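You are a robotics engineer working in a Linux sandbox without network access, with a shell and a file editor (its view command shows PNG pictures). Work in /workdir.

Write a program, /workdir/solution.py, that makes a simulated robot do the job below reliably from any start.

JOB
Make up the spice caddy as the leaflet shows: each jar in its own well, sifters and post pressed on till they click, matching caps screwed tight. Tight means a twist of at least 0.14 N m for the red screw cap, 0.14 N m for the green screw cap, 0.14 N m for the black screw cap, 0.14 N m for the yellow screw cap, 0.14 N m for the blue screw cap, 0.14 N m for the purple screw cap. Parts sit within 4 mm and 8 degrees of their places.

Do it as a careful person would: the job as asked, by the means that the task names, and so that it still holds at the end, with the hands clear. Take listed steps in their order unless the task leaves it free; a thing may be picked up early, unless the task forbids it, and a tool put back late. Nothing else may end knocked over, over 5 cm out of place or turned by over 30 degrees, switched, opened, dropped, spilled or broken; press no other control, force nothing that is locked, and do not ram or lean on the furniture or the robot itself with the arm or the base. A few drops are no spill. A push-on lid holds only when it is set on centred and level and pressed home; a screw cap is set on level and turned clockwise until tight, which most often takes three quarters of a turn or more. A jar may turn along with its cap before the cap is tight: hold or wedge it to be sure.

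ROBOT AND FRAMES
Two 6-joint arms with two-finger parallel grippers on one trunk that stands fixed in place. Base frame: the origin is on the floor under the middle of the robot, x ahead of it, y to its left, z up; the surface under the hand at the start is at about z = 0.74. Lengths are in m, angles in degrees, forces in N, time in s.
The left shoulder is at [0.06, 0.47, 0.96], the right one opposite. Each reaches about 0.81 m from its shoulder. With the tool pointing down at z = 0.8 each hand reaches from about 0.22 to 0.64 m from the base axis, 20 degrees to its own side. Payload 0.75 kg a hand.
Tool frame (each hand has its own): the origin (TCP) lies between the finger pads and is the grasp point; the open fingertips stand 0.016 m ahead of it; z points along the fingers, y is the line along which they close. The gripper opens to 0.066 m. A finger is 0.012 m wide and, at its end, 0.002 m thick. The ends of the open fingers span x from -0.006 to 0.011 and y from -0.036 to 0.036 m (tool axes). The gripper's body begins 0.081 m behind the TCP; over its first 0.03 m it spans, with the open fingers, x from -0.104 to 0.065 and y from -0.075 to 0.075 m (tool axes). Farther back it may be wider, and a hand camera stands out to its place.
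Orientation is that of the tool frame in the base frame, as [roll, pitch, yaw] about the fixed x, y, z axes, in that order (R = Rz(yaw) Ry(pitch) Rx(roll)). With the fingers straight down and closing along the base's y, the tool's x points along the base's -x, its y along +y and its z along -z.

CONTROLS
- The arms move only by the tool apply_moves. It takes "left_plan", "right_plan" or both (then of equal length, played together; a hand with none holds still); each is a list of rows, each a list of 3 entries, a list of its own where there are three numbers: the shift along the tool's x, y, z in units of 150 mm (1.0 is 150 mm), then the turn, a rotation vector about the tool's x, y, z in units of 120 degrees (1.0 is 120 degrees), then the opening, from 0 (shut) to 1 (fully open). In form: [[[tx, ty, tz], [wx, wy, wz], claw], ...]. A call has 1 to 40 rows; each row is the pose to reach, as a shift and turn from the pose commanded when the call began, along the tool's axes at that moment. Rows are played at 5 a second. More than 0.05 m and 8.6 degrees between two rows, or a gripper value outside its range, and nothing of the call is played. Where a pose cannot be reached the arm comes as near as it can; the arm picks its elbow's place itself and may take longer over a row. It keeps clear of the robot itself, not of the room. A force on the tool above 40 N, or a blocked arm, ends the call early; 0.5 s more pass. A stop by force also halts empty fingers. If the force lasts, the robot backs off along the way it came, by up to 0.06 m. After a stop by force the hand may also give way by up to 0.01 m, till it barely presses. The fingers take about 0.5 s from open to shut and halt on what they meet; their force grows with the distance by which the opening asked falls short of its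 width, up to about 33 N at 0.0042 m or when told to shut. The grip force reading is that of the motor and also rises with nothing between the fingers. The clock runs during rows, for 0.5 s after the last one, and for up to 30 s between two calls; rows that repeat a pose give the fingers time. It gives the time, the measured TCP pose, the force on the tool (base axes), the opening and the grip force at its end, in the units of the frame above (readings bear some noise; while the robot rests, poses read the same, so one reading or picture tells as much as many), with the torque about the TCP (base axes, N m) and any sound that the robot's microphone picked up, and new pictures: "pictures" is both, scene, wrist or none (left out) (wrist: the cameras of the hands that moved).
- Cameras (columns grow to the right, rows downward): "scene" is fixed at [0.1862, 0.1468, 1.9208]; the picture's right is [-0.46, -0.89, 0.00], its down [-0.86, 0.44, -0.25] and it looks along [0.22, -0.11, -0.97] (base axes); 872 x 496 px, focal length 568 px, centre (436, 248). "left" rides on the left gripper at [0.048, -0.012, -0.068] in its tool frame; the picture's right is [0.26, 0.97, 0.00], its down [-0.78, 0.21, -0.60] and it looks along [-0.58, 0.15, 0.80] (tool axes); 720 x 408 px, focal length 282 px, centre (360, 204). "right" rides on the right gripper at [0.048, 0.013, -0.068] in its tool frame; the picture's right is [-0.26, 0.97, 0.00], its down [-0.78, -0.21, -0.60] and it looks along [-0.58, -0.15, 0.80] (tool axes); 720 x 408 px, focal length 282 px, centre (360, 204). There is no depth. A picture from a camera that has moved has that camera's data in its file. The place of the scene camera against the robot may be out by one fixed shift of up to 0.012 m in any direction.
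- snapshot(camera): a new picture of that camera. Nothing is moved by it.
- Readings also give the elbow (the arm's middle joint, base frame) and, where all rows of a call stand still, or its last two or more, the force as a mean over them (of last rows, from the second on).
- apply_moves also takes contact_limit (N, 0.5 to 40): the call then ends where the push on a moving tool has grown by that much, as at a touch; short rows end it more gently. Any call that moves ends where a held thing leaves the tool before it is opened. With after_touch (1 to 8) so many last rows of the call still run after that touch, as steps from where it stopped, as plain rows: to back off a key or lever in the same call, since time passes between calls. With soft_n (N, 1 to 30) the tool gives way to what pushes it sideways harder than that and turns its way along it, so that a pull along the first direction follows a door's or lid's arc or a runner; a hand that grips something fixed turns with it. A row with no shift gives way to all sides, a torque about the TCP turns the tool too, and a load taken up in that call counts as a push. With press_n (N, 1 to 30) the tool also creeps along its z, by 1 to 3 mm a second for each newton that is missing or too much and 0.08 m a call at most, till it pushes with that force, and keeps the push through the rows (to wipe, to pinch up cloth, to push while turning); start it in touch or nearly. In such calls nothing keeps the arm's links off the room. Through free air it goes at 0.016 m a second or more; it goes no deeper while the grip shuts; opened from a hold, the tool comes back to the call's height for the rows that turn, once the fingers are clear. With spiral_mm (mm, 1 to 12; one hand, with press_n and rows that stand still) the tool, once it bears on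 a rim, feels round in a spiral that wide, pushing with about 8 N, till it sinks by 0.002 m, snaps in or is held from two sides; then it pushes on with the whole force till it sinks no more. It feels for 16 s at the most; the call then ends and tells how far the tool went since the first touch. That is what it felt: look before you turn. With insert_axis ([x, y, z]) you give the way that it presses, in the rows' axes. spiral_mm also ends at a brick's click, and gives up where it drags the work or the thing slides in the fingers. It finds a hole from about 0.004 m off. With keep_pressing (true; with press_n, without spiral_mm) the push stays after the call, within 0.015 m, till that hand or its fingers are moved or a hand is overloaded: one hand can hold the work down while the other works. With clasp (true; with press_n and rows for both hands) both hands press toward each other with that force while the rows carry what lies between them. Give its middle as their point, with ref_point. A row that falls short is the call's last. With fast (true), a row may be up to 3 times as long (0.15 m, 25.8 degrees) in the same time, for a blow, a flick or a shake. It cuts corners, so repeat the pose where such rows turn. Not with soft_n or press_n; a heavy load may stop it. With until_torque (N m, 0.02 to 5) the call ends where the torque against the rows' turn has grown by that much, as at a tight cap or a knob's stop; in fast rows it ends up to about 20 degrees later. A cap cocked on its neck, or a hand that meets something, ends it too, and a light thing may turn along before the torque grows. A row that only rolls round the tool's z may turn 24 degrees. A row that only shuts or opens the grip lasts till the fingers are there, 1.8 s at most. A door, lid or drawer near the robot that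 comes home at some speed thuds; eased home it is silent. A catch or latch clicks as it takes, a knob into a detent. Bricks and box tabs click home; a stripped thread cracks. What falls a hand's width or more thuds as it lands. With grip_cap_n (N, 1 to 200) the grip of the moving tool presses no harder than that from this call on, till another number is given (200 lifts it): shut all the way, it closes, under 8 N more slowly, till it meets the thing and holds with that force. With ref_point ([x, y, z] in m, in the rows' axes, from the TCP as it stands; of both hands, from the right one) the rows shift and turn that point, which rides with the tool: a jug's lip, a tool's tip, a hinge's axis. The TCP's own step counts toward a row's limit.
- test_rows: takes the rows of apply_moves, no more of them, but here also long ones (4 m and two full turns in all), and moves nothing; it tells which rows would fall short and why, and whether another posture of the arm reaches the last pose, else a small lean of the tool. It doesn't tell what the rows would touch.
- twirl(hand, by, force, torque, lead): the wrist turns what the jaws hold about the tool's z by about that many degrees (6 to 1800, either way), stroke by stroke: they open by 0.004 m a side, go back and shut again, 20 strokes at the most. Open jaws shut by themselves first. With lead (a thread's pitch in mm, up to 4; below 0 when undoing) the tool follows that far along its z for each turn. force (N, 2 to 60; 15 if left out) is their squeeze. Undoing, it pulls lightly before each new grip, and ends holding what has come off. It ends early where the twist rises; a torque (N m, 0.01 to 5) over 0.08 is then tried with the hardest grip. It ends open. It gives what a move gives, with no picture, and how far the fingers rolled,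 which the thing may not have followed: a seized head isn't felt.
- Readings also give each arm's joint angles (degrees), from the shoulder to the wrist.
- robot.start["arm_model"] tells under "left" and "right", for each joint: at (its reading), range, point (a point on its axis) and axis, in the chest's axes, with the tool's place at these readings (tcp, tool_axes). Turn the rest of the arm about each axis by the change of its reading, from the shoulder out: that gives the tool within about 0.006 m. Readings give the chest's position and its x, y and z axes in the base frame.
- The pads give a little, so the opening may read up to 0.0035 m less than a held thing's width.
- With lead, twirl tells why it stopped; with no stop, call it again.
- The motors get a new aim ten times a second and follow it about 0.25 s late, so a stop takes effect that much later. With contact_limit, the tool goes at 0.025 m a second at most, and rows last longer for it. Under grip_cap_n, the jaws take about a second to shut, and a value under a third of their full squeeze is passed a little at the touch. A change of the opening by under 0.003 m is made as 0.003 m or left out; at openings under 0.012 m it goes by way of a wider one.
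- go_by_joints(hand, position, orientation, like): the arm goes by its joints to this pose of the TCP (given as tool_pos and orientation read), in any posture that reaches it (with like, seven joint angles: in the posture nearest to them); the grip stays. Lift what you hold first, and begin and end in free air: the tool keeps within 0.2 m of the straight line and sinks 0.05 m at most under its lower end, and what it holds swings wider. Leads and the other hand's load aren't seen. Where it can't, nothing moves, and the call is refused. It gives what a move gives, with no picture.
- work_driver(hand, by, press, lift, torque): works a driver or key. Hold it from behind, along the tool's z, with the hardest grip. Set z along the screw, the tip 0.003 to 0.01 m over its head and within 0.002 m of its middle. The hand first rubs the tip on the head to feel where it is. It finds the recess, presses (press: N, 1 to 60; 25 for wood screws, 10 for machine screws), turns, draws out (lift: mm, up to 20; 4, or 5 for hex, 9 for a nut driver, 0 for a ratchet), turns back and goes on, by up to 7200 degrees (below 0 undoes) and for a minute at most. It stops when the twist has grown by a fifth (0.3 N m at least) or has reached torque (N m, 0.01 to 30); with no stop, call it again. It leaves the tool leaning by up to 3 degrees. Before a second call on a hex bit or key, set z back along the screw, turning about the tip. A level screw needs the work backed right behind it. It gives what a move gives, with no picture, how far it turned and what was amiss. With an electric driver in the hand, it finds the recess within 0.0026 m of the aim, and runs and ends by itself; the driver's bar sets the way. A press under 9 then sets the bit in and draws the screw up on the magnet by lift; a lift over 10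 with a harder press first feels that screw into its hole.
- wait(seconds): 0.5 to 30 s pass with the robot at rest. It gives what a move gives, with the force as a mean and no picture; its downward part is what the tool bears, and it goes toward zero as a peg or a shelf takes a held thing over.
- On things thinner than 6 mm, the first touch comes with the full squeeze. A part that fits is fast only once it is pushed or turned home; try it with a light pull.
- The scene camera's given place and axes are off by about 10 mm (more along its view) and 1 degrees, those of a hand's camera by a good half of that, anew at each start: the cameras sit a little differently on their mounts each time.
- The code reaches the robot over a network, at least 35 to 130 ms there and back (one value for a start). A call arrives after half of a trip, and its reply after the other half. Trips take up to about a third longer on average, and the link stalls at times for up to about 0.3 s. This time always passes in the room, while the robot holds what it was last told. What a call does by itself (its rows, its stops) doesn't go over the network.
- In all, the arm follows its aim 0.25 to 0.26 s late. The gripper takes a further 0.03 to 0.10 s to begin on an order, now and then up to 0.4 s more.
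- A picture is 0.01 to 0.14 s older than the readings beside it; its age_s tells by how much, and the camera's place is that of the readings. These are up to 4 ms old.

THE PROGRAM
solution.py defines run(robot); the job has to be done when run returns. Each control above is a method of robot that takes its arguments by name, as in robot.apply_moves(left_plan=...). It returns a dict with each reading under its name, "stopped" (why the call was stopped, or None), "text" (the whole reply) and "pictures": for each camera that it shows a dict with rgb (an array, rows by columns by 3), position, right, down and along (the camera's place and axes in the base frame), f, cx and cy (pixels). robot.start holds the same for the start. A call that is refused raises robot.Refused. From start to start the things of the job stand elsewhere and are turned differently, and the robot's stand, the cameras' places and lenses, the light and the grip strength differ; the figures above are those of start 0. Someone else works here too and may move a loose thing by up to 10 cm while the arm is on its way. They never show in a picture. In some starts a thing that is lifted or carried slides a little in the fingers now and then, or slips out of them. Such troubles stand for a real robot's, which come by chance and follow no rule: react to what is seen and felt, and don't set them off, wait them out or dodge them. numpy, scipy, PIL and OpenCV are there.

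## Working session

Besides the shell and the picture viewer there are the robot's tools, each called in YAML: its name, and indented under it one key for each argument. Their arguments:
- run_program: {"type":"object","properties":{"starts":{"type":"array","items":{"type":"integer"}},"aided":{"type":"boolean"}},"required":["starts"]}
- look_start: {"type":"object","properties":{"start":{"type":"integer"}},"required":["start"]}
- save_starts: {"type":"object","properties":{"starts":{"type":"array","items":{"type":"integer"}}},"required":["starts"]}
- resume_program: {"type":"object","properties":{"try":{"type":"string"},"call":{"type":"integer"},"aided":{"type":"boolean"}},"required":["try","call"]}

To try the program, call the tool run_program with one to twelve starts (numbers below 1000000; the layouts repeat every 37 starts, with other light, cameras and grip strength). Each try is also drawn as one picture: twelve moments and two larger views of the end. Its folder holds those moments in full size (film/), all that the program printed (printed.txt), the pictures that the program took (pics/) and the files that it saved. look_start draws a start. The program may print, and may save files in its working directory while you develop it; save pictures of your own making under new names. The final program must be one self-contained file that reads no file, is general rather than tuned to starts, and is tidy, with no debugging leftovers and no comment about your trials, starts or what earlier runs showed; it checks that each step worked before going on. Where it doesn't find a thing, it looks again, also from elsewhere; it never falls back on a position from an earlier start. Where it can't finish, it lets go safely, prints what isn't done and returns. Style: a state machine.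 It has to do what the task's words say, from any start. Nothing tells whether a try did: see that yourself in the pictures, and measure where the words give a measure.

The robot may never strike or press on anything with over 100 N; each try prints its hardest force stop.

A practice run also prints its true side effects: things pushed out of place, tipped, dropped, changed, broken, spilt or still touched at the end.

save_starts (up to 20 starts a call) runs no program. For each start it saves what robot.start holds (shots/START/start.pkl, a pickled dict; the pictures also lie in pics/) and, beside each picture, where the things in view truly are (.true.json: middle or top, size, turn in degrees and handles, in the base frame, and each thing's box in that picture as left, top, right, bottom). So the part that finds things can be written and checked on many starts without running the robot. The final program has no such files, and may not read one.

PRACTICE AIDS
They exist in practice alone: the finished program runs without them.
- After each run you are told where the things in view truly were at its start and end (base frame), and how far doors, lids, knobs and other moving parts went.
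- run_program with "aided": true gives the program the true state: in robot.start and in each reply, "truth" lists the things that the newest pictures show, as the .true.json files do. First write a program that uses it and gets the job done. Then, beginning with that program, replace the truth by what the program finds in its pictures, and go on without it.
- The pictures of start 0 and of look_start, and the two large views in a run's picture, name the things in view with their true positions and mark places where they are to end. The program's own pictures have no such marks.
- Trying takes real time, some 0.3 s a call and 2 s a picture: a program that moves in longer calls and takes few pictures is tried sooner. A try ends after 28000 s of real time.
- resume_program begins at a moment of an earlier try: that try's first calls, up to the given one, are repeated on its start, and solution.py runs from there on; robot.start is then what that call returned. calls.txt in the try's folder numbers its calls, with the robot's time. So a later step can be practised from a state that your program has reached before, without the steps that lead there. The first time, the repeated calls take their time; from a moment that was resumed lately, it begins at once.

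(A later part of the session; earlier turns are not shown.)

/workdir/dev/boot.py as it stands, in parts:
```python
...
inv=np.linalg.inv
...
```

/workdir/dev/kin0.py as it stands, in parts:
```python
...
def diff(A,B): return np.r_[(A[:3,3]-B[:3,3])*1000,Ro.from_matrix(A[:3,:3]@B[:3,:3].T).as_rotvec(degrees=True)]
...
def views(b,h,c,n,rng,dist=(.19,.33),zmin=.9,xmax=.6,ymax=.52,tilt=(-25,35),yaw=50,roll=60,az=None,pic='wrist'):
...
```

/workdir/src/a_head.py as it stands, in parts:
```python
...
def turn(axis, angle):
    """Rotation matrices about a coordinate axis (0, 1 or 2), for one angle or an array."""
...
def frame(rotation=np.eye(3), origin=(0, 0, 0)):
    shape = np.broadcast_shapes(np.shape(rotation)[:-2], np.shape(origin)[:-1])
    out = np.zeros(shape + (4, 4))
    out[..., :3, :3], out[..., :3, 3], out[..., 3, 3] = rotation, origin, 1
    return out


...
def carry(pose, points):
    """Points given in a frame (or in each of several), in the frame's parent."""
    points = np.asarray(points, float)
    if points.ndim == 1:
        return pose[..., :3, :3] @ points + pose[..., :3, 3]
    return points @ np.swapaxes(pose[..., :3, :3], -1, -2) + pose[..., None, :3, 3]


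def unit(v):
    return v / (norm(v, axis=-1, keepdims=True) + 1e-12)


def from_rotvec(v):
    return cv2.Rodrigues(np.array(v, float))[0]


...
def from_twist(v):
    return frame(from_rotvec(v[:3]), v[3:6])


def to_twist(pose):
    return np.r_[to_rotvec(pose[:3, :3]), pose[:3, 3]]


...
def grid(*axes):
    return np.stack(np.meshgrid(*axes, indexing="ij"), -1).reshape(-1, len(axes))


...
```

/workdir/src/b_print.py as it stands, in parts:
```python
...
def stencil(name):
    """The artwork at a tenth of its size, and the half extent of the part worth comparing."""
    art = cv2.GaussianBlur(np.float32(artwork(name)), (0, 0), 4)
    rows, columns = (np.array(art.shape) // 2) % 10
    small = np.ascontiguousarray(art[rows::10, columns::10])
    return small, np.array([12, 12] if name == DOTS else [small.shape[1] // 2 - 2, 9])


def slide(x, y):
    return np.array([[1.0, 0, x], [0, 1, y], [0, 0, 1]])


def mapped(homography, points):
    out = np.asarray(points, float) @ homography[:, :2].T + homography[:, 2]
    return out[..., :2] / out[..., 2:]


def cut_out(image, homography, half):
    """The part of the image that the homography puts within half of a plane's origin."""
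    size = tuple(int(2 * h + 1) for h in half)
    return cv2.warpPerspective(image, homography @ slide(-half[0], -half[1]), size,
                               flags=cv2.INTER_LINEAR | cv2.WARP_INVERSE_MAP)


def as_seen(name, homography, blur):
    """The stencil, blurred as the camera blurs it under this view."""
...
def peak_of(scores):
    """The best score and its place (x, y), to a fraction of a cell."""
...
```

```bash
cd /workdir; cat > src/c_fit.py <<'E'
# ---------------------------------------------------------------- what the parts look like

# Type size of each spice's name, in mm.
TYPE_SIZE = {"caddy": dict(zip(SPICES, (13.2, 13.2, 9.85, 11.95, 13.5, 11.0))),
             "jar": dict(zip(SPICES, (9.1, 11.6, 5.9, 7.3, 8.4, 6.7))),
             "cap": dict(zip(SPICES, (9.25, 11.3, 6.15, 7.4, 8.7, 6.9)))}
LABEL_HEIGHT, LABEL_HALF, LABEL_OUT, CADDY_LABEL_ROW = 0.057, (0.0175, 0.012), 0.0221, 0.083
PROFILES = {"sifter": ((0, SIFTER_RADIUS), (SIFTER_TOP, SIFTER_RADIUS)),
            "cap": ((0, CAP_RADIUS), (CAP_TOP, CAP_RADIUS)),
            "post": POST_PROFILE}
HEIGHTS = {"caddy": CADDY_TOP, "jar": JAR_TOP, "sifter": SIFTER_TOP, "cap": CAP_TOP, "post": POST_TOP}


def print_at(origin, across, down, pitch):
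    """The map from a stencil's (x, y, 1) to points of a part."""
    return np.c_[np.r_[across, 0] * pitch, np.r_[down, 0] * pitch, np.r_[origin, 1]]


@lru_cache(None)
def prints_of(kind, name):
    flat = (1, 0, 0), (0, -1, 0)
    if kind == "caddy":
        return [(spice, print_at((well[0], np.sign(well[1]) * CADDY_LABEL_ROW, CADDY_TOP), *flat,
                                 TYPE_SIZE[kind][spice] / 2e4)) for spice, well in WELLS.items()]
    if kind == "jar":
        front = print_at((0, -LABEL_OUT, LABEL_HEIGHT), (1, 0, 0), -UP, TYPE_SIZE[kind][name] / 2e4)
        return [(name, frame(turn(2, k * np.pi / 2)) @ front) for k in range(4)]
    if kind == "cap":
        return [(name, print_at(UP * CAP_TOP, *flat, TYPE_SIZE[kind][name] / 2e4))]
    return [(DOTS, print_at(UP * SIFTER_TOP, *flat, 0.001))] if kind == "sifter" else []


def label_outline(eye):
    """Points and tangents along the borders of those of a jar's labels that face the eye."""
    along = np.linspace(-0.8, 0.8, 7)
    spots = np.r_[grid(along, (-1, 1)), grid((-1, 1), along[::2])] * LABEL_HALF
    points = np.c_[spots[:, 0], np.full(len(spots), -LABEL_OUT), spots[:, 1] + LABEL_HEIGHT]
    tangents = np.eye(3)[[0] * 14 + [2] * 8]
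    faces = turn(2, np.arange(4) * np.pi / 2)
    faces = faces[(unit(eye - faces @ (0, -LABEL_OUT, LABEL_HEIGHT)) * faces[:, :, 1]).sum(1) < -0.25]
    return [(v @ faces.transpose(0, 2, 1)).reshape(-1, 3) for v in (points, tangents)]


def turned_outline(profile, eye):
    """Points and tangents of the visible contour of a part that is round about its z."""
    z, r = np.array(profile).T
    bearing, distance = np.arctan2(eye[1], eye[0]), np.hypot(eye[0], eye[1]) + 1e-9
    heights = np.arange(0.002, z[-1] - 0.001, 0.004)
    radii, slopes = np.interp(heights, z, r), (np.diff(r) / np.diff(z))[np.searchsorted(z, heights) - 1]
    grazing = (radii + slopes * (eye[2] - heights)) / distance
    side = abs(grazing) < 0.98
    points, tangents = [], []
    for sign in (1, -1):
        out = turn(2, bearing + sign * np.arccos(grazing[side]))[:, :, 0]
        points.append(out * radii[side, None] + UP * heights[side, None])
        tangents.append(out * slopes[side, None] + UP)
    around = turn(2, np.arange(32) * np.pi / 16)
    for k in (0, -1):
        points.append(around[:, :, 0] * r[k] + UP * z[k])
        tangents.append(around[:, :, 1])
    points, tangents = np.concatenate(points), np.concatenate(tangents)
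    rays = points[:, None] + unit(eye - points)[:, None] * np.geomspace(0.002, 0.16, 24)[:, None]
    inside = norm(rays[..., :2], axis=2) < np.interp(rays[..., 2], z, r, 0, 0) - 0.0001
    return points[~inside.any(1)], tangents[~inside.any(1)]


# ---------------------------------------------------------------- views and pose fitting

FINGER_SECTIONS = ((0.016, -0.004, 0.008, 0.003), (0.0, -0.012, 0.012, 0.010),
                   (-0.02, -0.02, 0.02, 0.02), (-0.04, -0.026, 0.024, 0.03),
                   (-0.055, -0.03, 0.027, 0.034), (-0.08, -0.03, 0.027, 0.036))
LINEAR = np.float32((np.arange(256) / 255) ** 2.2)


class View:
    """A hand camera's picture, with the arm's readings at the time."""

    def __init__(self, arm, picture):
        self.arm, self.read, self.width = arm, arm.read, arm.width
        self.rgb = np.ascontiguousarray(picture["rgb"], np.uint8)
        self.lens = np.array([[picture["f"], 0, picture["cx"] - 0.5],
                              [0, picture["f"], picture["cy"] - 0.5], [0, 0, 1]])
        self.grey = LINEAR[self.rgb] @ np.float32([0.3, 0.45, 0.25])
        self.words = None
        self.place()

    def place(self):
        """Works out where the camera was, and which pixels the fingers leave free."""
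        self.tool = self.arm.tool_at(self.read)
        self.camera = self.tool @ self.arm.mount
        self.free = np.zeros(self.grey.shape, np.uint8)
        self.free[2:-2, 2:-2] = 1
        for sign in (1, -1):
            corners = [(x, sign * (self.width / 2 + y), z) for z, *xs, thick in FINGER_SECTIONS
                       for x in xs for y in (0, 1.3 * thick)]
            pixels = self.project(inv(self.arm.mount), corners)
            cv2.fillConvexPoly(self.free, cv2.convexHull(np.int32(pixels)), 0)

    def project(self, in_camera, points):
        points = carry(in_camera, points)
        return points[..., :2] / np.maximum(points[..., 2:], 0.004) * self.lens[0, 0] + self.lens[:2, 2]

    def rays(self, pixels):
        return np.c_[pixels, np.ones(len(pixels))] @ (self.camera[:3, :3] @ inv(self.lens)).T

    def shows(self, pixels):
        x, y = np.int32(np.clip(pixels, 0, np.array(self.free.shape[::-1]) - 1)).T
        return self.free[y, x] > 0


class Evidence:
    """Demands on a part's pose from one view: each point is to project onto a line."""

    def __init__(self, view):
        self.view, self.rows = view, np.zeros((0, 7))
        self.prints = self.prints_due = self.edges = self.edges_due = 0

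    def add(self, points, normals, pixels, weight):
        rows = np.c_[points, normals, (normals * pixels).sum(1), np.full(len(points), weight)]
        self.rows = np.r_[self.rows, rows]

    def linearised(self, in_camera):
        """Weighted misses, and their change with a twist of the part in the camera's frame."""
        points, normals, lines, weights = np.split(self.rows, (3, 5, 6), axis=1)
        misses = (normals * self.view.project(in_camera, points)).sum(1) - lines[:, 0]
        p = carry(in_camera, points)
        scale = self.view.lens[0, 0] / np.maximum(p[:, 2:], 0.004)
        pull = np.c_[normals, -(normals * p[:, :2]).sum(1) / p[:, 2]] * scale
        weights = weights / np.hypot(0.25, 0.00015 * scale)
        return misses * weights[:, 0], np.c_[np.cross(p, pull), pull] * weights


def match_print(found, in_camera, name, layout, reach):
    view, half = found.view, stencil(name)[1]
    plane = in_camera[:3] @ layout
    homography = view.lens @ plane
    spots = np.array([(-1, -1), (1, -1), (1, 1), (-1, 1)]) * 4 if name == DOTS else \
        np.array([(-1, 0), (1, 0)]) * (half[0] // 2)
    part = half - abs(spots[0])
    if plane[2, 2] < 0.03 or unit(np.cross(plane[:, 0], plane[:, 1])) @ unit(plane[:, 2]) < 0.2:
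        return
    spots = [s for s in spots
             if view.shows(mapped(homography, s + grid((-.9, 0, .9), (-.9, .9)) * part)).all()]
    ends = mapped(homography, [(0, 0), (1, 0), (0, 1)])
    stretch = norm(inv((ends[1:] - ends[0]).T), axis=1)
    if not spots or stretch[0] > (1.6 if name == DOTS else 4) or stretch[1] > (1.6 if name == DOTS else 5):
        return
    margin = np.int32(np.clip(stretch * reach, 3, 40))
    model = as_seen(name, homography, view.arm.blur)
    maps = []
    for spot in spots:
        x, y = half + spot - part
        piece = model[y:y + 2 * part[1] + 1, x:x + 2 * part[0] + 1]
        window = cut_out(view.grey, homography @ slide(*spot), part + margin)
        maps.append(cv2.matchTemplate(window, piece, cv2.TM_CCOEFF_NORMED))
    score, common = peak_of(sum(cv2.dilate(m, None) + m for m in maps) / (2 * len(maps)))
    share = 0.25 if name == DOTS else 0.5
    found.prints_due += share * len(spots)
    corner = np.maximum(np.int32(np.round(common)) - 3, 0)
    for spot, scores in zip(spots, maps):
        best, at = peak_of(scores[corner[1]:corner[1] + 7, corner[0]:corner[0] + 7])
        if min(score, best) > 0.62:
            pixel = mapped(homography, spot + corner + at - margin)
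            found.add([(layout @ np.r_[spot, 1])[:3]] * 2, np.eye(2), np.array([pixel] * 2), 2 * share)
            found.prints += share * min(1.0, (best - 0.55) / 0.3)


def match_edges(found, in_camera, points, tangents, reach):
    view = found.view
    pixels = view.project(in_camera, points)
    along = unit(view.project(in_camera, points + 1e-4 * tangents) - pixels)
    normals = along[:, ::-1] * (1, -1)
    seen = view.shows(pixels + 4 * normals) & view.shows(pixels - 4 * normals)
    if not seen.any():
        return
    points, pixels, along, normals = points[seen], pixels[seen], along[seen], normals[seen]
    steps = np.arange(-reach - 1.5, reach + 1.6, 0.5)
    line = pixels[:, None] + normals[:, None] * steps[:, None]
    colour = sum(LINEAR[cv2.remap(view.rgb, np.float32(line + along[:, None] * aside), None,
                                  cv2.INTER_LINEAR, borderMode=cv2.BORDER_REPLICATE)]
                 for aside in (-1.5, -0.5, 0.5, 1.5)) / 4
    change = (colour[:, 4:] - colour[:, :-4]) / (colour.mean(1, keepdims=True) + 0.02)
    change -= 0.5 * change.mean(2, keepdims=True)
    strength = norm(change, axis=2)
    steps = steps[2:-2]
    peaks = (strength[:, 1:-1] >= strength[:, 2:]) & (strength[:, 1:-1] > strength[:, :-2])
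    best = 1 + (peaks * strength[:, 1:-1] * np.exp(-0.5 * (steps[1:-1] / reach) ** 2)).argmax(1)
    before, top, after = (strength[np.arange(len(best)), best + k] for k in (-1, 0, 1))
    good = peaks.any(1) & (top > 0.09)
    offsets = steps[best] + 0.25 * (before - after) / np.minimum(before + after - 2 * top, -1e-6)
    found.add(points[good], normals[good], (pixels + normals * offsets[:, None])[good], 0.35)
    found.edges += (np.minimum(1, top / 0.2) * good * (abs(offsets) < 1.2)).sum()
    found.edges_due += len(good)


def evidence_of(view, kind, name, pose, reach):
    """Looks for a part's prints and outline within reach (px) of where the pose puts them."""
    found, in_camera = Evidence(view), inv(view.camera) @ pose
    if in_camera[2, 3] < 0.02 and kind != "caddy":
        return found
    for word, layout in prints_of(kind, name):
        match_print(found, in_camera, word, layout, reach)
    if kind != "caddy" and (reach <= 5 or not found.prints):
        eye = inv(in_camera)[:3, 3]
        outline = label_outline(eye) if kind == "jar" else turned_outline(PROFILES[kind], eye)
        if len(outline[0]) and (found.prints or not found.prints_due):
            match_edges(found, in_camera, *outline, reach)
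    return found


def adjoint(pose):
    rotation = pose[:3, :3]
    return np.block([[rotation, np.zeros((3, 3))], [np.cross(pose[:3, 3], rotation.T).T, rotation]])


LOOSE = np.array([0.15, 0.15, 0.3, 0.02, 0.02, 0.02])
FLAT = np.array([1e-4, 1e-4, 0.3, 0.02, 0.02, 1e-5])


def solve_pose(evidence, pose, prior, axes, spread, slack=1.0):
    """The pose that suits the evidence and lies within spread of the prior in the frame axes."""
    evidence = [e for e in evidence if len(e.rows)]
    for _ in range(3):
        lhs = np.diag(spread ** -2.0)
        rhs = -lhs @ to_twist(inv(axes) @ pose @ inv(prior) @ axes)
        for e in evidence:
            misses, slopes = e.linearised(inv(e.view.camera) @ pose)
            slopes = slopes @ adjoint(inv(e.view.camera) @ axes)
            trusted = slopes.T / (1 + (misses / (1.5 * slack)) ** 2)
            lhs, rhs = lhs + trusted @ slopes, rhs - trusted @ misses
        pose = axes @ from_twist(np.linalg.solve(lhs, rhs)) @ inv(axes) @ pose
    return pose


class Fit:
    """A part's pose, refined against some views, and how well they bear it out."""

    def __init__(self, views, kind, name, prior, reaches=(5, 3, 2), spread=LOOSE, axes=None):
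        if axes is None:
            axes = frame(origin=carry(prior, UP * HEIGHTS[kind] / 2))
        self.kind, self.name, self.pose = kind, name, prior
        for reach in reaches:
            self.evidence = [evidence_of(v, kind, name, self.pose, reach) for v in views]
            self.pose = solve_pose(self.evidence, self.pose, prior, axes, spread, reach / 2)
        self.prints, self.prints_due, self.edges, self.edges_due = np.sum(
            [(0, 0, 0, 0)] + [(e.prints, e.prints_due, e.edges, e.edges_due) for e in self.evidence], 0)


def calibrate(arms, poses, sightings):
    """Adjusts the arms' errors and the parts' poses together; the first pose is the caddy's.

    sightings holds pairs of an index into poses and the evidence of one view.
    """
    size = len(ERROR_SPREAD)
    first = {arm: size * i for i, arm in enumerate(arms)}
    spread = np.r_[np.tile(ERROR_SPREAD, len(arms)), FLAT * 10, np.tile(LOOSE, len(poses) - 1)]
    for slack in (30, 8, 3, 1.5, 1.5):
        lhs, rhs, cameras = np.diag(spread ** -2.0), np.zeros(len(spread)), {}
        rhs[:size * len(arms)] = np.concatenate([-arm.errors / ERROR_SPREAD ** 2 for arm in arms])
        for index, e in sightings:
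            arm = e.view.arm
            if e.view not in cameras:
                camera = arm.camera_at(e.view.read, arm.errors)
                cameras[e.view] = camera, np.transpose(
                    [to_twist(inv(arm.camera_at(e.view.read, arm.errors + step)) @ camera) * 1e5
                     for step in np.eye(size) * 1e-5])
            camera, by_errors = cameras[e.view]
            misses, slopes = e.linearised(inv(camera) @ poses[index])
            slopes = slopes @ np.c_[by_errors, adjoint(inv(camera) @ frame(origin=poses[index][:3, 3]))]
            trusted = slopes.T / (1 + (misses / slack) ** 2)
            at = np.r_[first[arm] + np.arange(size), size * len(arms) + 6 * index + np.arange(6)]
            lhs[np.ix_(at, at)] += trusted @ slopes
            rhs[at] -= trusted @ misses
        step = np.linalg.solve(lhs, rhs)
        for arm in arms:
            arm.errors = arm.errors + step[first[arm]:first[arm] + size]
        poses = [frame(from_rotvec(v[:3]) @ pose[:3, :3], pose[:3, 3] + v[3:])
                 for pose, v in zip(poses, step[size * len(arms):].reshape(-1, 6))]
    return poses


E
cat > dev/collect.py <<'E'
from cal0 import *
SURV=[(.30,.52,.97,0,0,0),(.42,.52,.96,0,10,0),(.55,.50,.95,0,10,-30),(.60,.40,.95,-10,10,30),(.52,.42,.95,-10,0,-90),(.36,.42,.95,-10,0,-90),(.27,.36,.96,-20,5,-30),(.42,.33,.95,-20,10,-10),(.50,.46,.95,0,0,90),(.34,.44,.95,0,0,90),(.30,.20,.95,-50,0,20),(.36,.18,.95,-45,0,-110),(.50,.22,.96,-30,10,-100)]
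def run(robot):
    b=B(robot);rng=np.random.default_rng(1)
    park={'left':T(ori(-20),[.33,.33,1.03]),'right':T(ori(20),[.33,-.33,1.03])}
    b.go(park,pic='both',say=False);cad=np.array(robot.start['truth'][0]['centre'])
    for h in SH: views(b,h,cad,9,rng,xmax=cad[0]+.03,roll=90,zmin=.92,dist=(.19,.27));b.go({h:park[h]},pic='none',say=False)
    for h,sg in(('left',1),('right',-1)):
        for x,y,z,a,t,r in SURV: b.go({h:T(ori(sg*a,t,sg*r),[x,sg*(y-(.1 if sg<0 else 0)),z-(.03 if sg<0 else 0)])},say=False)
        b.go({h:park[h]},pic='none',say=False)
    for r in b.log:
        if r['stopped']: print(r['stopped'])
    pickle.dump(b.log,open('log.pkl','wb'))
E
cat > solution.py <<'E'
import sys; sys.path.insert(0,'/workdir/dev')
from collect import run
E
cd dev; python3 -c "
from collect import *
for h,sg in(('left',1),('right',-1)):
  print([int(ok(h,T(ori(sg*a,t,sg*r),[x,sg*(y-(.1 if sg<0 else 0)),z-(.03 if sg<0 else 0)]))) for x,y,z,a,t,r in SURV])
"; df -h /workdir | tail -1; du -sh /workdir/runs
```

```text
[1, 1, 1, 1, 1, 1, 1, 1, 1, 1, 1, 1, 1]
[1, 1, 1, 1, 1, 1, 1, 1, 1, 1, 1, 1, 1]
/dev/vda        252G  3.1G   79G   4% /
1.3G	/workdir/runs
```

```bash
cd /workdir; sed -i 's/(.30,.52,.97/(.30,.48,.97/; s/(.42,.52,.96/(.42,.48,.96/; s/(.55,.50,.95/(.55,.48,.95/; s/(.50,.46,.95,0,0,90)/(.50,.44,.95,0,0,90)/' dev/collect.py
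```

```text
(no output)
```

run_program:
  starts: [38,39,44,45,46,48,50,54,57,60]
  aided: true

```text
start 38: the program ran to its end; ended at 122 s after 49 calls; force stops 0; side effects: none; picture: runs/015_start38/film.png
truly, at the start (base frame, m): spice caddy middle [0.534, 0.07, 0.769], turned -85.0 degrees; square paprika jar middle [0.703, 0.449, 0.762], turned 24.0 degrees; square thyme jar middle [0.457, 0.517, 0.802], turned 174.0 degrees; square pepper jar middle [0.368, 0.186, 0.762], turned 70.0 degrees; square mustard jar middle [0.515, 0.462, 0.802], turned -72.0 degrees; square salt jar middle [0.597, 0.257, 0.762], turned -43.0 degrees; square onion jar middle [0.341, 0.338, 0.802], turned -144.0 degrees; sifter middle [0.331, -0.114, 0.746], turned -101.0 degrees; red screw cap middle [0.655, -0.389, 0.753], turned 20.0 degrees; sifter middle [0.567, -0.117, 0.746], turned -116.0 degrees; green screw cap middle [0.315, -0.292, 0.763], turned -16.0 degrees; sifter middle [0.301, -0.387, 0.756], turned 175.0 degrees; black screw cap middle [0.653, -0.317, 0.753], turned 171.0 degrees; sifter middle [0.351, -0.502, 0.746], turned 45.0 degrees; yellow screw cap middle [0.496, -0.369, 0.763], turned -90.0 degrees; sifter middle [0.492, -0.211, 0.756], turned -67.0 degrees
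truly, at the end (base frame, m): spice caddy middle [0.534, 0.07, 0.769], turned -85.0 degrees; square paprika jar middle [0.703, 0.449, 0.762], turned 24.0 degrees; square thyme jar middle [0.457, 0.517, 0.802], turned 174.0 degrees; square pepper jar middle [0.368, 0.186, 0.762], turned 70.0 degrees; square mustard jar middle [0.515, 0.462, 0.802], turned -72.0 degrees; square salt jar middle [0.597, 0.257, 0.762], turned -43.0 degrees; square onion jar middle [0.341, 0.338, 0.802], turned -144.0 degrees; sifter middle [0.331, -0.114, 0.746], turned -101.0 degrees; red screw cap middle [0.655, -0.389, 0.753], turned 20.0 degrees; sifter middle [0.567, -0.117, 0.746], turned -116.0 degrees; green screw cap middle [0.315, -0.292, 0.763], turned -16.0 degrees; sifter middle [0.301, -0.387, 0.756], turned 175.0 degrees; black screw cap middle [0.653, -0.317, 0.753], turned 171.0 degrees; sifter middle [0.351, -0.502, 0.746], turned 45.0 degrees; yellow screw cap middle [0.496, -0.369, 0.763], turned -90.0 degrees; sifter middle [0.492, -0.211, 0.756], turned -67.0 degrees

start 39: the program ran to its end; ended at 124 s after 49 calls; force stops 0; side effects: none; picture: runs/015_start39/film.png
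truly, at the start (base frame, m): spice caddy middle [0.531, 0.095, 0.769], turned -94.0 degrees; square paprika jar middle [0.699, 0.424, 0.762], turned -109.0 degrees; square thyme jar middle [0.461, 0.624, 0.762], turned -48.0 degrees; square pepper jar middle [0.377, 0.474, 0.802], turned -45.0 degrees; square mustard jar middle [0.518, 0.472, 0.802], turned -94.0 degrees; square salt jar middle [0.552, 0.246, 0.786], turned 161.0 degrees; square onion jar middle [0.329, 0.259, 0.792], turned -66.0 degrees; sifter middle [0.573, -0.242, 0.756], turned 159.0 degrees; red screw cap middle [0.393, -0.32, 0.763], turned 6.0 degrees; sifter middle [0.302, 0.162, 0.746], turned 94.0 degrees; green screw cap middle [0.357, -0.05, 0.753], turned 63.0 degrees; sifter middle [0.458, -0.409, 0.746], turned 17.0 degrees; black screw cap middle [0.654, -0.355, 0.753], turned 20.0 degrees; sifter middle [0.344, -0.22, 0.756], turned 88.0 degrees; yellow screw cap middle [0.496, -0.319, 0.763], turned -90.0 degrees; sifter middle [0.574, -0.412, 0.746], turned 151.0 degrees
truly, at the end (base frame, m): spice caddy middle [0.531, 0.095, 0.769], turned -94.0 degrees; square paprika jar middle [0.699, 0.424, 0.762], turned -109.0 degrees; square thyme jar middle [0.461, 0.624, 0.762], turned -48.0 degrees; square pepper jar middle [0.377, 0.474, 0.802], turned -45.0 degrees; square mustard jar middle [0.518, 0.472, 0.802], turned -94.0 degrees; square salt jar middle [0.552, 0.246, 0.786], turned 161.0 degrees; square onion jar middle [0.329, 0.259, 0.792], turned -66.0 degrees; sifter middle [0.573, -0.242, 0.756], turned 159.0 degrees; red screw cap middle [0.393, -0.32, 0.763], turned 6.0 degrees; sifter middle [0.302, 0.162, 0.746], turned 94.0 degrees; green screw cap middle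 [0.357, -0.05, 0.753], turned 63.0 degrees; sifter middle [0.458, -0.409, 0.746], turned 17.0 degrees; black screw cap middle [0.654, -0.355, 0.753], turned 20.0 degrees; sifter middle [0.344, -0.22, 0.756], turned 88.0 degrees; yellow screw cap middle [0.496, -0.319, 0.763], turned -90.0 degrees; sifter middle [0.574, -0.412, 0.746], turned 151.0 degrees

start 44: the program ran to its end; ended at 127 s after 49 calls; force stops 0; side effects: none; picture: runs/015_start44/film.png
truly, at the start (base frame, m): spice caddy middle [0.555, 0.042, 0.769], turned -90.0 degrees; square paprika jar middle [0.53, 0.214, 0.792], turned 171.0 degrees; square thyme jar middle [0.519, 0.281, 0.802], turned -1.0 degrees; square pepper jar middle [0.708, 0.437, 0.792], turned -132.0 degrees; square mustard jar middle [0.555, 0.431, 0.802], turned -84.0 degrees; square salt jar middle [0.381, 0.409, 0.802], turned 24.0 degrees; square onion jar middle [0.427, 0.197, 0.762], turned -85.0 degrees; sifter middle [0.641, -0.353, 0.756], turned -67.0 degrees; red screw cap middle [0.634, -0.141, 0.753], turned 131.0 degrees; sifter middle [0.592, -0.49, 0.746], turned -85.0 degrees; green screw cap middle [0.498, -0.442, 0.753], turned 80.0 degrees; sifter middle [0.446, -0.207, 0.756], turned 0.0 degrees; black screw cap middle [0.716, -0.314, 0.753], turned -143.0 degrees; sifter middle [0.346, -0.124, 0.746], turned 127.0 degrees; yellow screw cap middle [0.546, -0.369, 0.763], turned -90.0 degrees; sifter middle [0.357, -0.009, 0.746], turned -65.0 degrees
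truly, at the end (base frame, m): spice caddy middle [0.555, 0.042, 0.769], turned -90.0 degrees; square paprika jar middle [0.53, 0.214, 0.792], turned 171.0 degrees; square thyme jar middle [0.519, 0.281, 0.802], turned -1.0 degrees; square pepper jar middle [0.708, 0.437, 0.792], turned -132.0 degrees; square mustard jar middle [0.555, 0.431, 0.802], turned -84.0 degrees; square salt jar middle [0.381, 0.409, 0.802], turned 24.0 degrees; square onion jar middle [0.427, 0.197, 0.762], turned -85.0 degrees; sifter middle [0.641, -0.353, 0.756], turned -67.0 degrees; red screw cap middle [0.634, -0.141, 0.753], turned 131.0 degrees; sifter middle [0.592, -0.49, 0.746], turned -85.0 degrees; green screw cap middle [0.498, -0.442, 0.753], turned 80.0 degrees; sifter middle [0.446, -0.207, 0.756], turned 0.0 degrees; black screw cap middle [0.716, -0.314, 0.753], turned -143.0 degrees; sifter middle [0.346, -0.124, 0.746], turned 127.0 degrees; yellow screw cap middle [0.546, -0.369, 0.763], turned -90.0 degrees; sifter middle [0.357, -0.009, 0.746], turned -65.0 degrees

start 45: the program ran to its end; ended at 125 s after 49 calls; force stops 0; side effects: none; picture: runs/015_start45/film.png
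truly, at the start (base frame, m): spice caddy middle [0.505, 0.092, 0.769], turned -90.0 degrees; square paprika jar middle [0.484, 0.625, 0.762], turned -108.0 degrees; square thyme jar middle [0.556, 0.274, 0.792], turned -22.0 degrees; square pepper jar middle [0.482, 0.264, 0.792], turned -176.0 degrees; square mustard jar middle [0.491, 0.483, 0.802], turned -84.0 degrees; square salt jar middle [0.395, 0.263, 0.792], turned -146.0 degrees; square onion jar middle [0.494, 0.379, 0.802], turned 152.0 degrees; sifter middle [0.464, -0.318, 0.756], turned 82.0 degrees; red screw cap middle [0.584, -0.191, 0.763], turned -28.0 degrees; sifter middle [0.363, -0.148, 0.756], turned 122.0 degrees; green screw cap middle [0.461, -0.133, 0.763], turned 109.0 degrees; sifter middle [0.319, -0.031, 0.746], turned -103.0 degrees; black screw cap middle [0.373, -0.355, 0.763], turned 0.0 degrees; sifter middle [0.549, -0.076, 0.746], turned -7.0 degrees; yellow screw cap middle [0.525, -0.316, 0.763], turned -86.0 degrees; sifter middle [0.35, -0.269, 0.756], turned -136.0 degrees
truly, at the end (base frame, m): spice caddy middle [0.505, 0.092, 0.769], turned -90.0 degrees; square paprika jar middle [0.484, 0.625, 0.762], turned -108.0 degrees; square thyme jar middle [0.556, 0.274, 0.792], turned -22.0 degrees; square pepper jar middle [0.482, 0.264, 0.792], turned -176.0 degrees; square mustard jar middle [0.491, 0.483, 0.802], turned -84.0 degrees; square salt jar middle [0.395, 0.263, 0.792], turned -146.0 degrees; square onion jar middle [0.494, 0.379, 0.802], turned 152.0 degrees; sifter middle [0.464, -0.318, 0.756], turned 82.0 degrees; red screw cap middle [0.584, -0.191, 0.763], turned -28.0 degrees; sifter middle [0.363, -0.148, 0.756], turned 122.0 degrees; green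 screw cap middle [0.461, -0.133, 0.763], turned 109.0 degrees; sifter middle [0.319, -0.031, 0.746], turned -103.0 degrees; black screw cap middle [0.373, -0.355, 0.763], turned 0.0 degrees; sifter middle [0.549, -0.076, 0.746], turned -7.0 degrees; yellow screw cap middle [0.525, -0.316, 0.763], turned -86.0 degrees; sifter middle [0.35, -0.269, 0.756], turned -136.0 degrees

start 46: the program ran to its end; ended at 124 s after 49 calls; force stops 0; side effects: none; picture: runs/015_start46/film.png
truly, at the start (base frame, m): spice caddy middle [0.505, 0.092, 0.769], turned -90.0 degrees; square paprika jar middle [0.483, 0.364, 0.802], turned -166.0 degrees; square thyme jar middle [0.645, 0.24, 0.762], turned 15.0 degrees; square pepper jar middle [0.422, 0.49, 0.802], turned 176.0 degrees; square mustard jar middle [0.516, 0.488, 0.802], turned -86.0 degrees; square salt jar middle [0.41, 0.267, 0.792], turned 112.0 degrees; square onion jar middle [0.551, 0.64, 0.762], turned 145.0 degrees; sifter middle [0.364, -0.174, 0.756], turned 59.0 degrees; red screw cap middle [0.568, -0.284, 0.763], turned 25.0 degrees; sifter middle [0.303, 0.098, 0.746], turned -88.0 degrees; green screw cap middle [0.507, -0.082, 0.753], turned 126.0 degrees; sifter middle [0.548, -0.445, 0.746], turned 162.0 degrees; black screw cap middle [0.658, -0.248, 0.753], turned -55.0 degrees; sifter middle [0.306, -0.016, 0.746], turned -44.0 degrees; yellow screw cap middle [0.496, -0.319, 0.763], turned -90.0 degrees; sifter middle [0.627, -0.164, 0.753], turned -135.0 degrees
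truly, at the end (base frame, m): spice caddy middle [0.505, 0.092, 0.769], turned -90.0 degrees; square paprika jar middle [0.483, 0.364, 0.802], turned -166.0 degrees; square thyme jar middle [0.645, 0.24, 0.762], turned 15.0 degrees; square pepper jar middle [0.422, 0.49, 0.802], turned 176.0 degrees; square mustard jar middle [0.516, 0.488, 0.802], turned -86.0 degrees; square salt jar middle [0.41, 0.267, 0.792], turned 112.0 degrees; square onion jar middle [0.551, 0.64, 0.762], turned 145.0 degrees; sifter middle [0.364, -0.174, 0.756], turned 59.0 degrees; red screw cap middle [0.568, -0.284, 0.763], turned 25.0 degrees; sifter middle [0.303, 0.098, 0.746], turned -88.0 degrees; green screw cap middle [0.507, -0.082, 0.753], turned 126.0 degrees; sifter middle [0.548, -0.445, 0.746], turned 162.0 degrees; black screw cap middle [0.658, -0.248, 0.753], turned -55.0 degrees; sifter middle [0.306, -0.016, 0.746], turned -44.0 degrees; yellow screw cap middle [0.496, -0.319, 0.763], turned -90.0 degrees; sifter middle [0.627, -0.164, 0.753], turned -135.0 degrees

start 48: the program ran to its end; ended at 128 s after 49 calls; force stops 0; side effects: none; picture: runs/015_start48/film.png
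truly, at the start (base frame, m): spice caddy middle [0.501, 0.099, 0.769], turned -86.0 degrees; square paprika jar middle [0.413, 0.525, 0.802], turned -131.0 degrees; square thyme jar middle [0.522, 0.419, 0.802], turned -107.0 degrees; square pepper jar middle [0.323, 0.147, 0.792], turned 126.0 degrees; square mustard jar middle [0.501, 0.484, 0.802], turned -80.0 degrees; square salt jar middle [0.464, 0.269, 0.792], turned 89.0 degrees; square onion jar middle [0.343, 0.276, 0.796], turned -34.0 degrees; sifter middle [0.304, -0.215, 0.756], turned -83.0 degrees; red screw cap middle [0.619, -0.216, 0.763], turned -70.0 degrees; sifter middle [0.403, -0.171, 0.756], turned -31.0 degrees; green screw cap middle [0.614, -0.092, 0.753], turned 122.0 degrees; sifter middle [0.307, -0.281, 0.756], turned -64.0 degrees; black screw cap middle [0.572, -0.351, 0.763], turned 2.0 degrees; sifter middle [0.323, -0.091, 0.746], turned -42.0 degrees; yellow screw cap middle [0.496, -0.319, 0.763], turned -90.0 degrees; sifter middle [0.398, -0.449, 0.746], turned -85.0 degrees
truly, at the end (base frame, m): spice caddy middle [0.501, 0.099, 0.769], turned -86.0 degrees; square paprika jar middle [0.413, 0.525, 0.802], turned -131.0 degrees; square thyme jar middle [0.522, 0.419, 0.802], turned -107.0 degrees; square pepper jar middle [0.323, 0.147, 0.792], turned 126.0 degrees; square mustard jar middle [0.501, 0.484, 0.802], turned -80.0 degrees; square salt jar middle [0.464, 0.269, 0.792], turned 89.0 degrees; square onion jar middle [0.343, 0.276, 0.796], turned -34.0 degrees; sifter middle [0.304, -0.215, 0.756], turned -83.0 degrees; red screw cap middle [0.619, -0.216, 0.763], turned -70.0 degrees; sifter middle [0.403, -0.171, 0.756], turned -31.0 degrees; green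 screw cap middle [0.614, -0.092, 0.753], turned 122.0 degrees; sifter middle [0.307, -0.281, 0.756], turned -64.0 degrees; black screw cap middle [0.572, -0.351, 0.763], turned 2.0 degrees; sifter middle [0.323, -0.091, 0.746], turned -42.0 degrees; yellow screw cap middle [0.496, -0.319, 0.763], turned -90.0 degrees; sifter middle [0.398, -0.449, 0.746], turned -85.0 degrees

start 50: the program ran to its end; ended at 129 s after 49 calls; force stops 0; side effects: none; picture: runs/015_start50/film.png
truly, at the start (base frame, m): spice caddy middle [0.544, 0.047, 0.769], turned -91.0 degrees; square paprika jar middle [0.387, 0.224, 0.792], turned -83.0 degrees; square thyme jar middle [0.389, 0.157, 0.792], turned 176.0 degrees; square pepper jar middle [0.355, 0.433, 0.802], turned 8.0 degrees; square mustard jar middle [0.552, 0.423, 0.802], turned -80.0 degrees; square salt jar middle [0.585, 0.274, 0.802], turned -17.0 degrees; square onion jar middle [0.763, 0.343, 0.769], turned -87.0 degrees; sifter middle [0.381, -0.047, 0.746], turned 92.0 degrees; red screw cap middle [0.677, -0.235, 0.761], turned 52.0 degrees; sifter middle [0.514, -0.187, 0.756], turned 103.0 degrees; green screw cap middle [0.366, -0.149, 0.753], turned 101.0 degrees; sifter middle [0.57, -0.5, 0.746], turned 92.0 degrees; black screw cap middle [0.648, -0.443, 0.753], turned 138.0 degrees; sifter middle [0.428, -0.169, 0.753], turned -89.0 degrees; yellow screw cap middle [0.546, -0.369, 0.763], turned -90.0 degrees; sifter middle [0.457, -0.494, 0.746], turned 174.0 degrees
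truly, at the end (base frame, m): spice caddy middle [0.544, 0.047, 0.769], turned -91.0 degrees; square paprika jar middle [0.387, 0.224, 0.792], turned -83.0 degrees; square thyme jar middle [0.389, 0.157, 0.792], turned 176.0 degrees; square pepper jar middle [0.355, 0.433, 0.802], turned 8.0 degrees; square mustard jar middle [0.552, 0.423, 0.802], turned -80.0 degrees; square salt jar middle [0.585, 0.274, 0.802], turned -17.0 degrees; square onion jar middle [0.763, 0.343, 0.769], turned -87.0 degrees; sifter middle [0.381, -0.047, 0.746], turned 92.0 degrees; red screw cap middle [0.677, -0.235, 0.761], turned 52.0 degrees; sifter middle [0.514, -0.187, 0.756], turned 103.0 degrees; green screw cap middle [0.366, -0.149, 0.753], turned 101.0 degrees; sifter middle [0.57, -0.5, 0.746], turned 92.0 degrees; black screw cap middle [0.648, -0.443, 0.753], turned 138.0 degrees; sifter middle [0.428, -0.169, 0.753], turned -89.0 degrees; yellow screw cap middle [0.546, -0.369, 0.763], turned -90.0 degrees; sifter middle [0.457, -0.494, 0.746], turned 174.0 degrees

start 54: the program ran to its end; ended at 130 s after 49 calls; force stops 0; side effects: none; picture: runs/015_start54/film.png
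truly, at the start (base frame, m): spice caddy middle [0.58, 0.038, 0.769], turned -78.0 degrees; square paprika jar middle [0.641, 0.294, 0.802], turned -169.0 degrees; square thyme jar middle [0.57, 0.23, 0.792], turned -8.0 degrees; square pepper jar middle [0.359, 0.166, 0.792], turned -36.0 degrees; square mustard jar middle [0.54, 0.437, 0.802], turned -81.0 degrees; square salt jar middle [0.622, 0.479, 0.802], turned 13.0 degrees; square onion jar middle [0.393, 0.492, 0.802], turned -88.0 degrees; sifter middle [0.356, -0.193, 0.756], turned 77.0 degrees; red screw cap middle [0.701, -0.301, 0.753], turned 63.0 degrees; sifter middle [0.367, -0.06, 0.746], turned -86.0 degrees; green screw cap middle [0.688, -0.43, 0.753], turned 156.0 degrees; sifter middle [0.606, -0.482, 0.746], turned -170.0 degrees; black screw cap middle [0.466, -0.359, 0.763], turned 102.0 degrees; sifter middle [0.537, -0.235, 0.756], turned 12.0 degrees; yellow screw cap middle [0.546, -0.369, 0.763], turned -90.0 degrees; sifter middle [0.362, -0.31, 0.756], turned -5.0 degrees
truly, at the end (base frame, m): spice caddy middle [0.58, 0.038, 0.769], turned -78.0 degrees; square paprika jar middle [0.641, 0.294, 0.802], turned -169.0 degrees; square thyme jar middle [0.57, 0.23, 0.792], turned -8.0 degrees; square pepper jar middle [0.359, 0.166, 0.792], turned -36.0 degrees; square mustard jar middle [0.54, 0.437, 0.802], turned -81.0 degrees; square salt jar middle [0.622, 0.479, 0.802], turned 13.0 degrees; square onion jar middle [0.393, 0.492, 0.802], turned -88.0 degrees; sifter middle [0.356, -0.193, 0.756], turned 77.0 degrees; red screw cap middle [0.701, -0.301, 0.753], turned 63.0 degrees; sifter middle [0.367, -0.06, 0.746], turned -86.0 degrees; green screw cap middle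 [0.688, -0.43, 0.753], turned 156.0 degrees; sifter middle [0.606, -0.482, 0.746], turned -170.0 degrees; black screw cap middle [0.466, -0.359, 0.763], turned 102.0 degrees; sifter middle [0.537, -0.235, 0.756], turned 12.0 degrees; yellow screw cap middle [0.546, -0.369, 0.763], turned -90.0 degrees; sifter middle [0.362, -0.31, 0.756], turned -5.0 degrees

start 57: the program ran to its end; ended at 126 s after 49 calls; force stops 0; side effects: none; picture: runs/015_start57/film.png
truly, at the start (base frame, m): spice caddy middle [0.521, 0.097, 0.769], turned -93.0 degrees; square paprika jar middle [0.318, 0.621, 0.762], turned -68.0 degrees; square thyme jar middle [0.575, 0.275, 0.792], turned -35.0 degrees; square pepper jar middle [0.42, 0.576, 0.795], turned -30.0 degrees; square mustard jar middle [0.51, 0.475, 0.802], turned -83.0 degrees; square salt jar middle [0.501, 0.386, 0.802], turned -119.0 degrees; square onion jar middle [0.361, 0.159, 0.792], turned 11.0 degrees; sifter middle [0.354, -0.23, 0.756], turned 159.0 degrees; red screw cap middle [0.659, -0.359, 0.753], turned -87.0 degrees; sifter middle [0.356, 0.029, 0.746], turned 10.0 degrees; green screw cap middle [0.553, -0.189, 0.763], turned -3.0 degrees; sifter middle [0.319, -0.354, 0.756], turned 28.0 degrees; black screw cap middle [0.385, -0.389, 0.753], turned -81.0 degrees; sifter middle [0.702, -0.151, 0.746], turned -76.0 degrees; yellow screw cap middle [0.496, -0.319, 0.763], turned -90.0 degrees; sifter middle [0.486, -0.082, 0.746], turned -88.0 degrees
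truly, at the end (base frame, m): spice caddy middle [0.521, 0.097, 0.769], turned -93.0 degrees; square paprika jar middle [0.318, 0.621, 0.762], turned -68.0 degrees; square thyme jar middle [0.575, 0.275, 0.792], turned -35.0 degrees; square pepper jar middle [0.42, 0.576, 0.795], turned -30.0 degrees; square mustard jar middle [0.51, 0.475, 0.802], turned -83.0 degrees; square salt jar middle [0.501, 0.386, 0.802], turned -119.0 degrees; square onion jar middle [0.361, 0.159, 0.792], turned 11.0 degrees; sifter middle [0.354, -0.23, 0.756], turned 159.0 degrees; red screw cap middle [0.659, -0.359, 0.753], turned -87.0 degrees; sifter middle [0.356, 0.029, 0.746], turned 10.0 degrees; green screw cap middle [0.553, -0.189, 0.763], turned -3.0 degrees; sifter middle [0.319, -0.354, 0.756], turned 28.0 degrees; black screw cap middle [0.385, -0.389, 0.753], turned -81.0 degrees; sifter middle [0.702, -0.151, 0.746], turned -76.0 degrees; yellow screw cap middle [0.496, -0.319, 0.763], turned -90.0 degrees; sifter middle [0.486, -0.082, 0.746], turned -88.0 degrees

start 60: the program ran to its end; ended at 129 s after 49 calls; force stops 0; side effects: none; picture: runs/015_start60/film.png
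truly, at the start (base frame, m): spice caddy middle [0.528, 0.04, 0.769], turned -91.0 degrees; square paprika jar middle [0.334, 0.088, 0.792], turned -167.0 degrees; square thyme jar middle [0.339, 0.219, 0.762], turned 20.0 degrees; square pepper jar middle [0.478, 0.542, 0.792], turned -79.0 degrees; square mustard jar middle [0.528, 0.443, 0.802], turned -89.0 degrees; square salt jar middle [0.397, 0.226, 0.792], turned 60.0 degrees; square onion jar middle [0.596, 0.315, 0.802], turned -58.0 degrees; sifter middle [0.338, -0.247, 0.756], turned -102.0 degrees; red screw cap middle [0.369, -0.059, 0.753], turned 13.0 degrees; sifter middle [0.504, -0.492, 0.746], turned 150.0 degrees; green screw cap middle [0.421, -0.206, 0.763], turned 123.0 degrees; sifter middle [0.489, -0.135, 0.746], turned 69.0 degrees; black screw cap middle [0.402, -0.426, 0.759], turned 43.0 degrees; sifter middle [0.376, 0.014, 0.746], turned 76.0 degrees; yellow screw cap middle [0.496, -0.369, 0.763], turned -90.0 degrees; sifter middle [0.295, -0.128, 0.746], turned 83.0 degrees
truly, at the end (base frame, m): spice caddy middle [0.528, 0.04, 0.769], turned -91.0 degrees; square paprika jar middle [0.334, 0.088, 0.792], turned -167.0 degrees; square thyme jar middle [0.339, 0.219, 0.762], turned 20.0 degrees; square pepper jar middle [0.478, 0.542, 0.792], turned -79.0 degrees; square mustard jar middle [0.528, 0.443, 0.802], turned -89.0 degrees; square salt jar middle [0.397, 0.226, 0.792], turned 60.0 degrees; square onion jar middle [0.596, 0.315, 0.802], turned -58.0 degrees; sifter middle [0.338, -0.247, 0.756], turned -102.0 degrees; red screw cap middle [0.369, -0.059, 0.753], turned 13.0 degrees; sifter middle [0.504, -0.492, 0.746], turned 150.0 degrees; green screw cap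 middle [0.421, -0.206, 0.763], turned 123.0 degrees; sifter middle [0.489, -0.135, 0.746], turned 69.0 degrees; black screw cap middle [0.402, -0.426, 0.759], turned 43.0 degrees; sifter middle [0.376, 0.014, 0.746], turned 76.0 degrees; yellow screw cap middle [0.496, -0.369, 0.763], turned -90.0 degrees; sifter middle [0.295, -0.128, 0.746], turned 83.0 degrees
```

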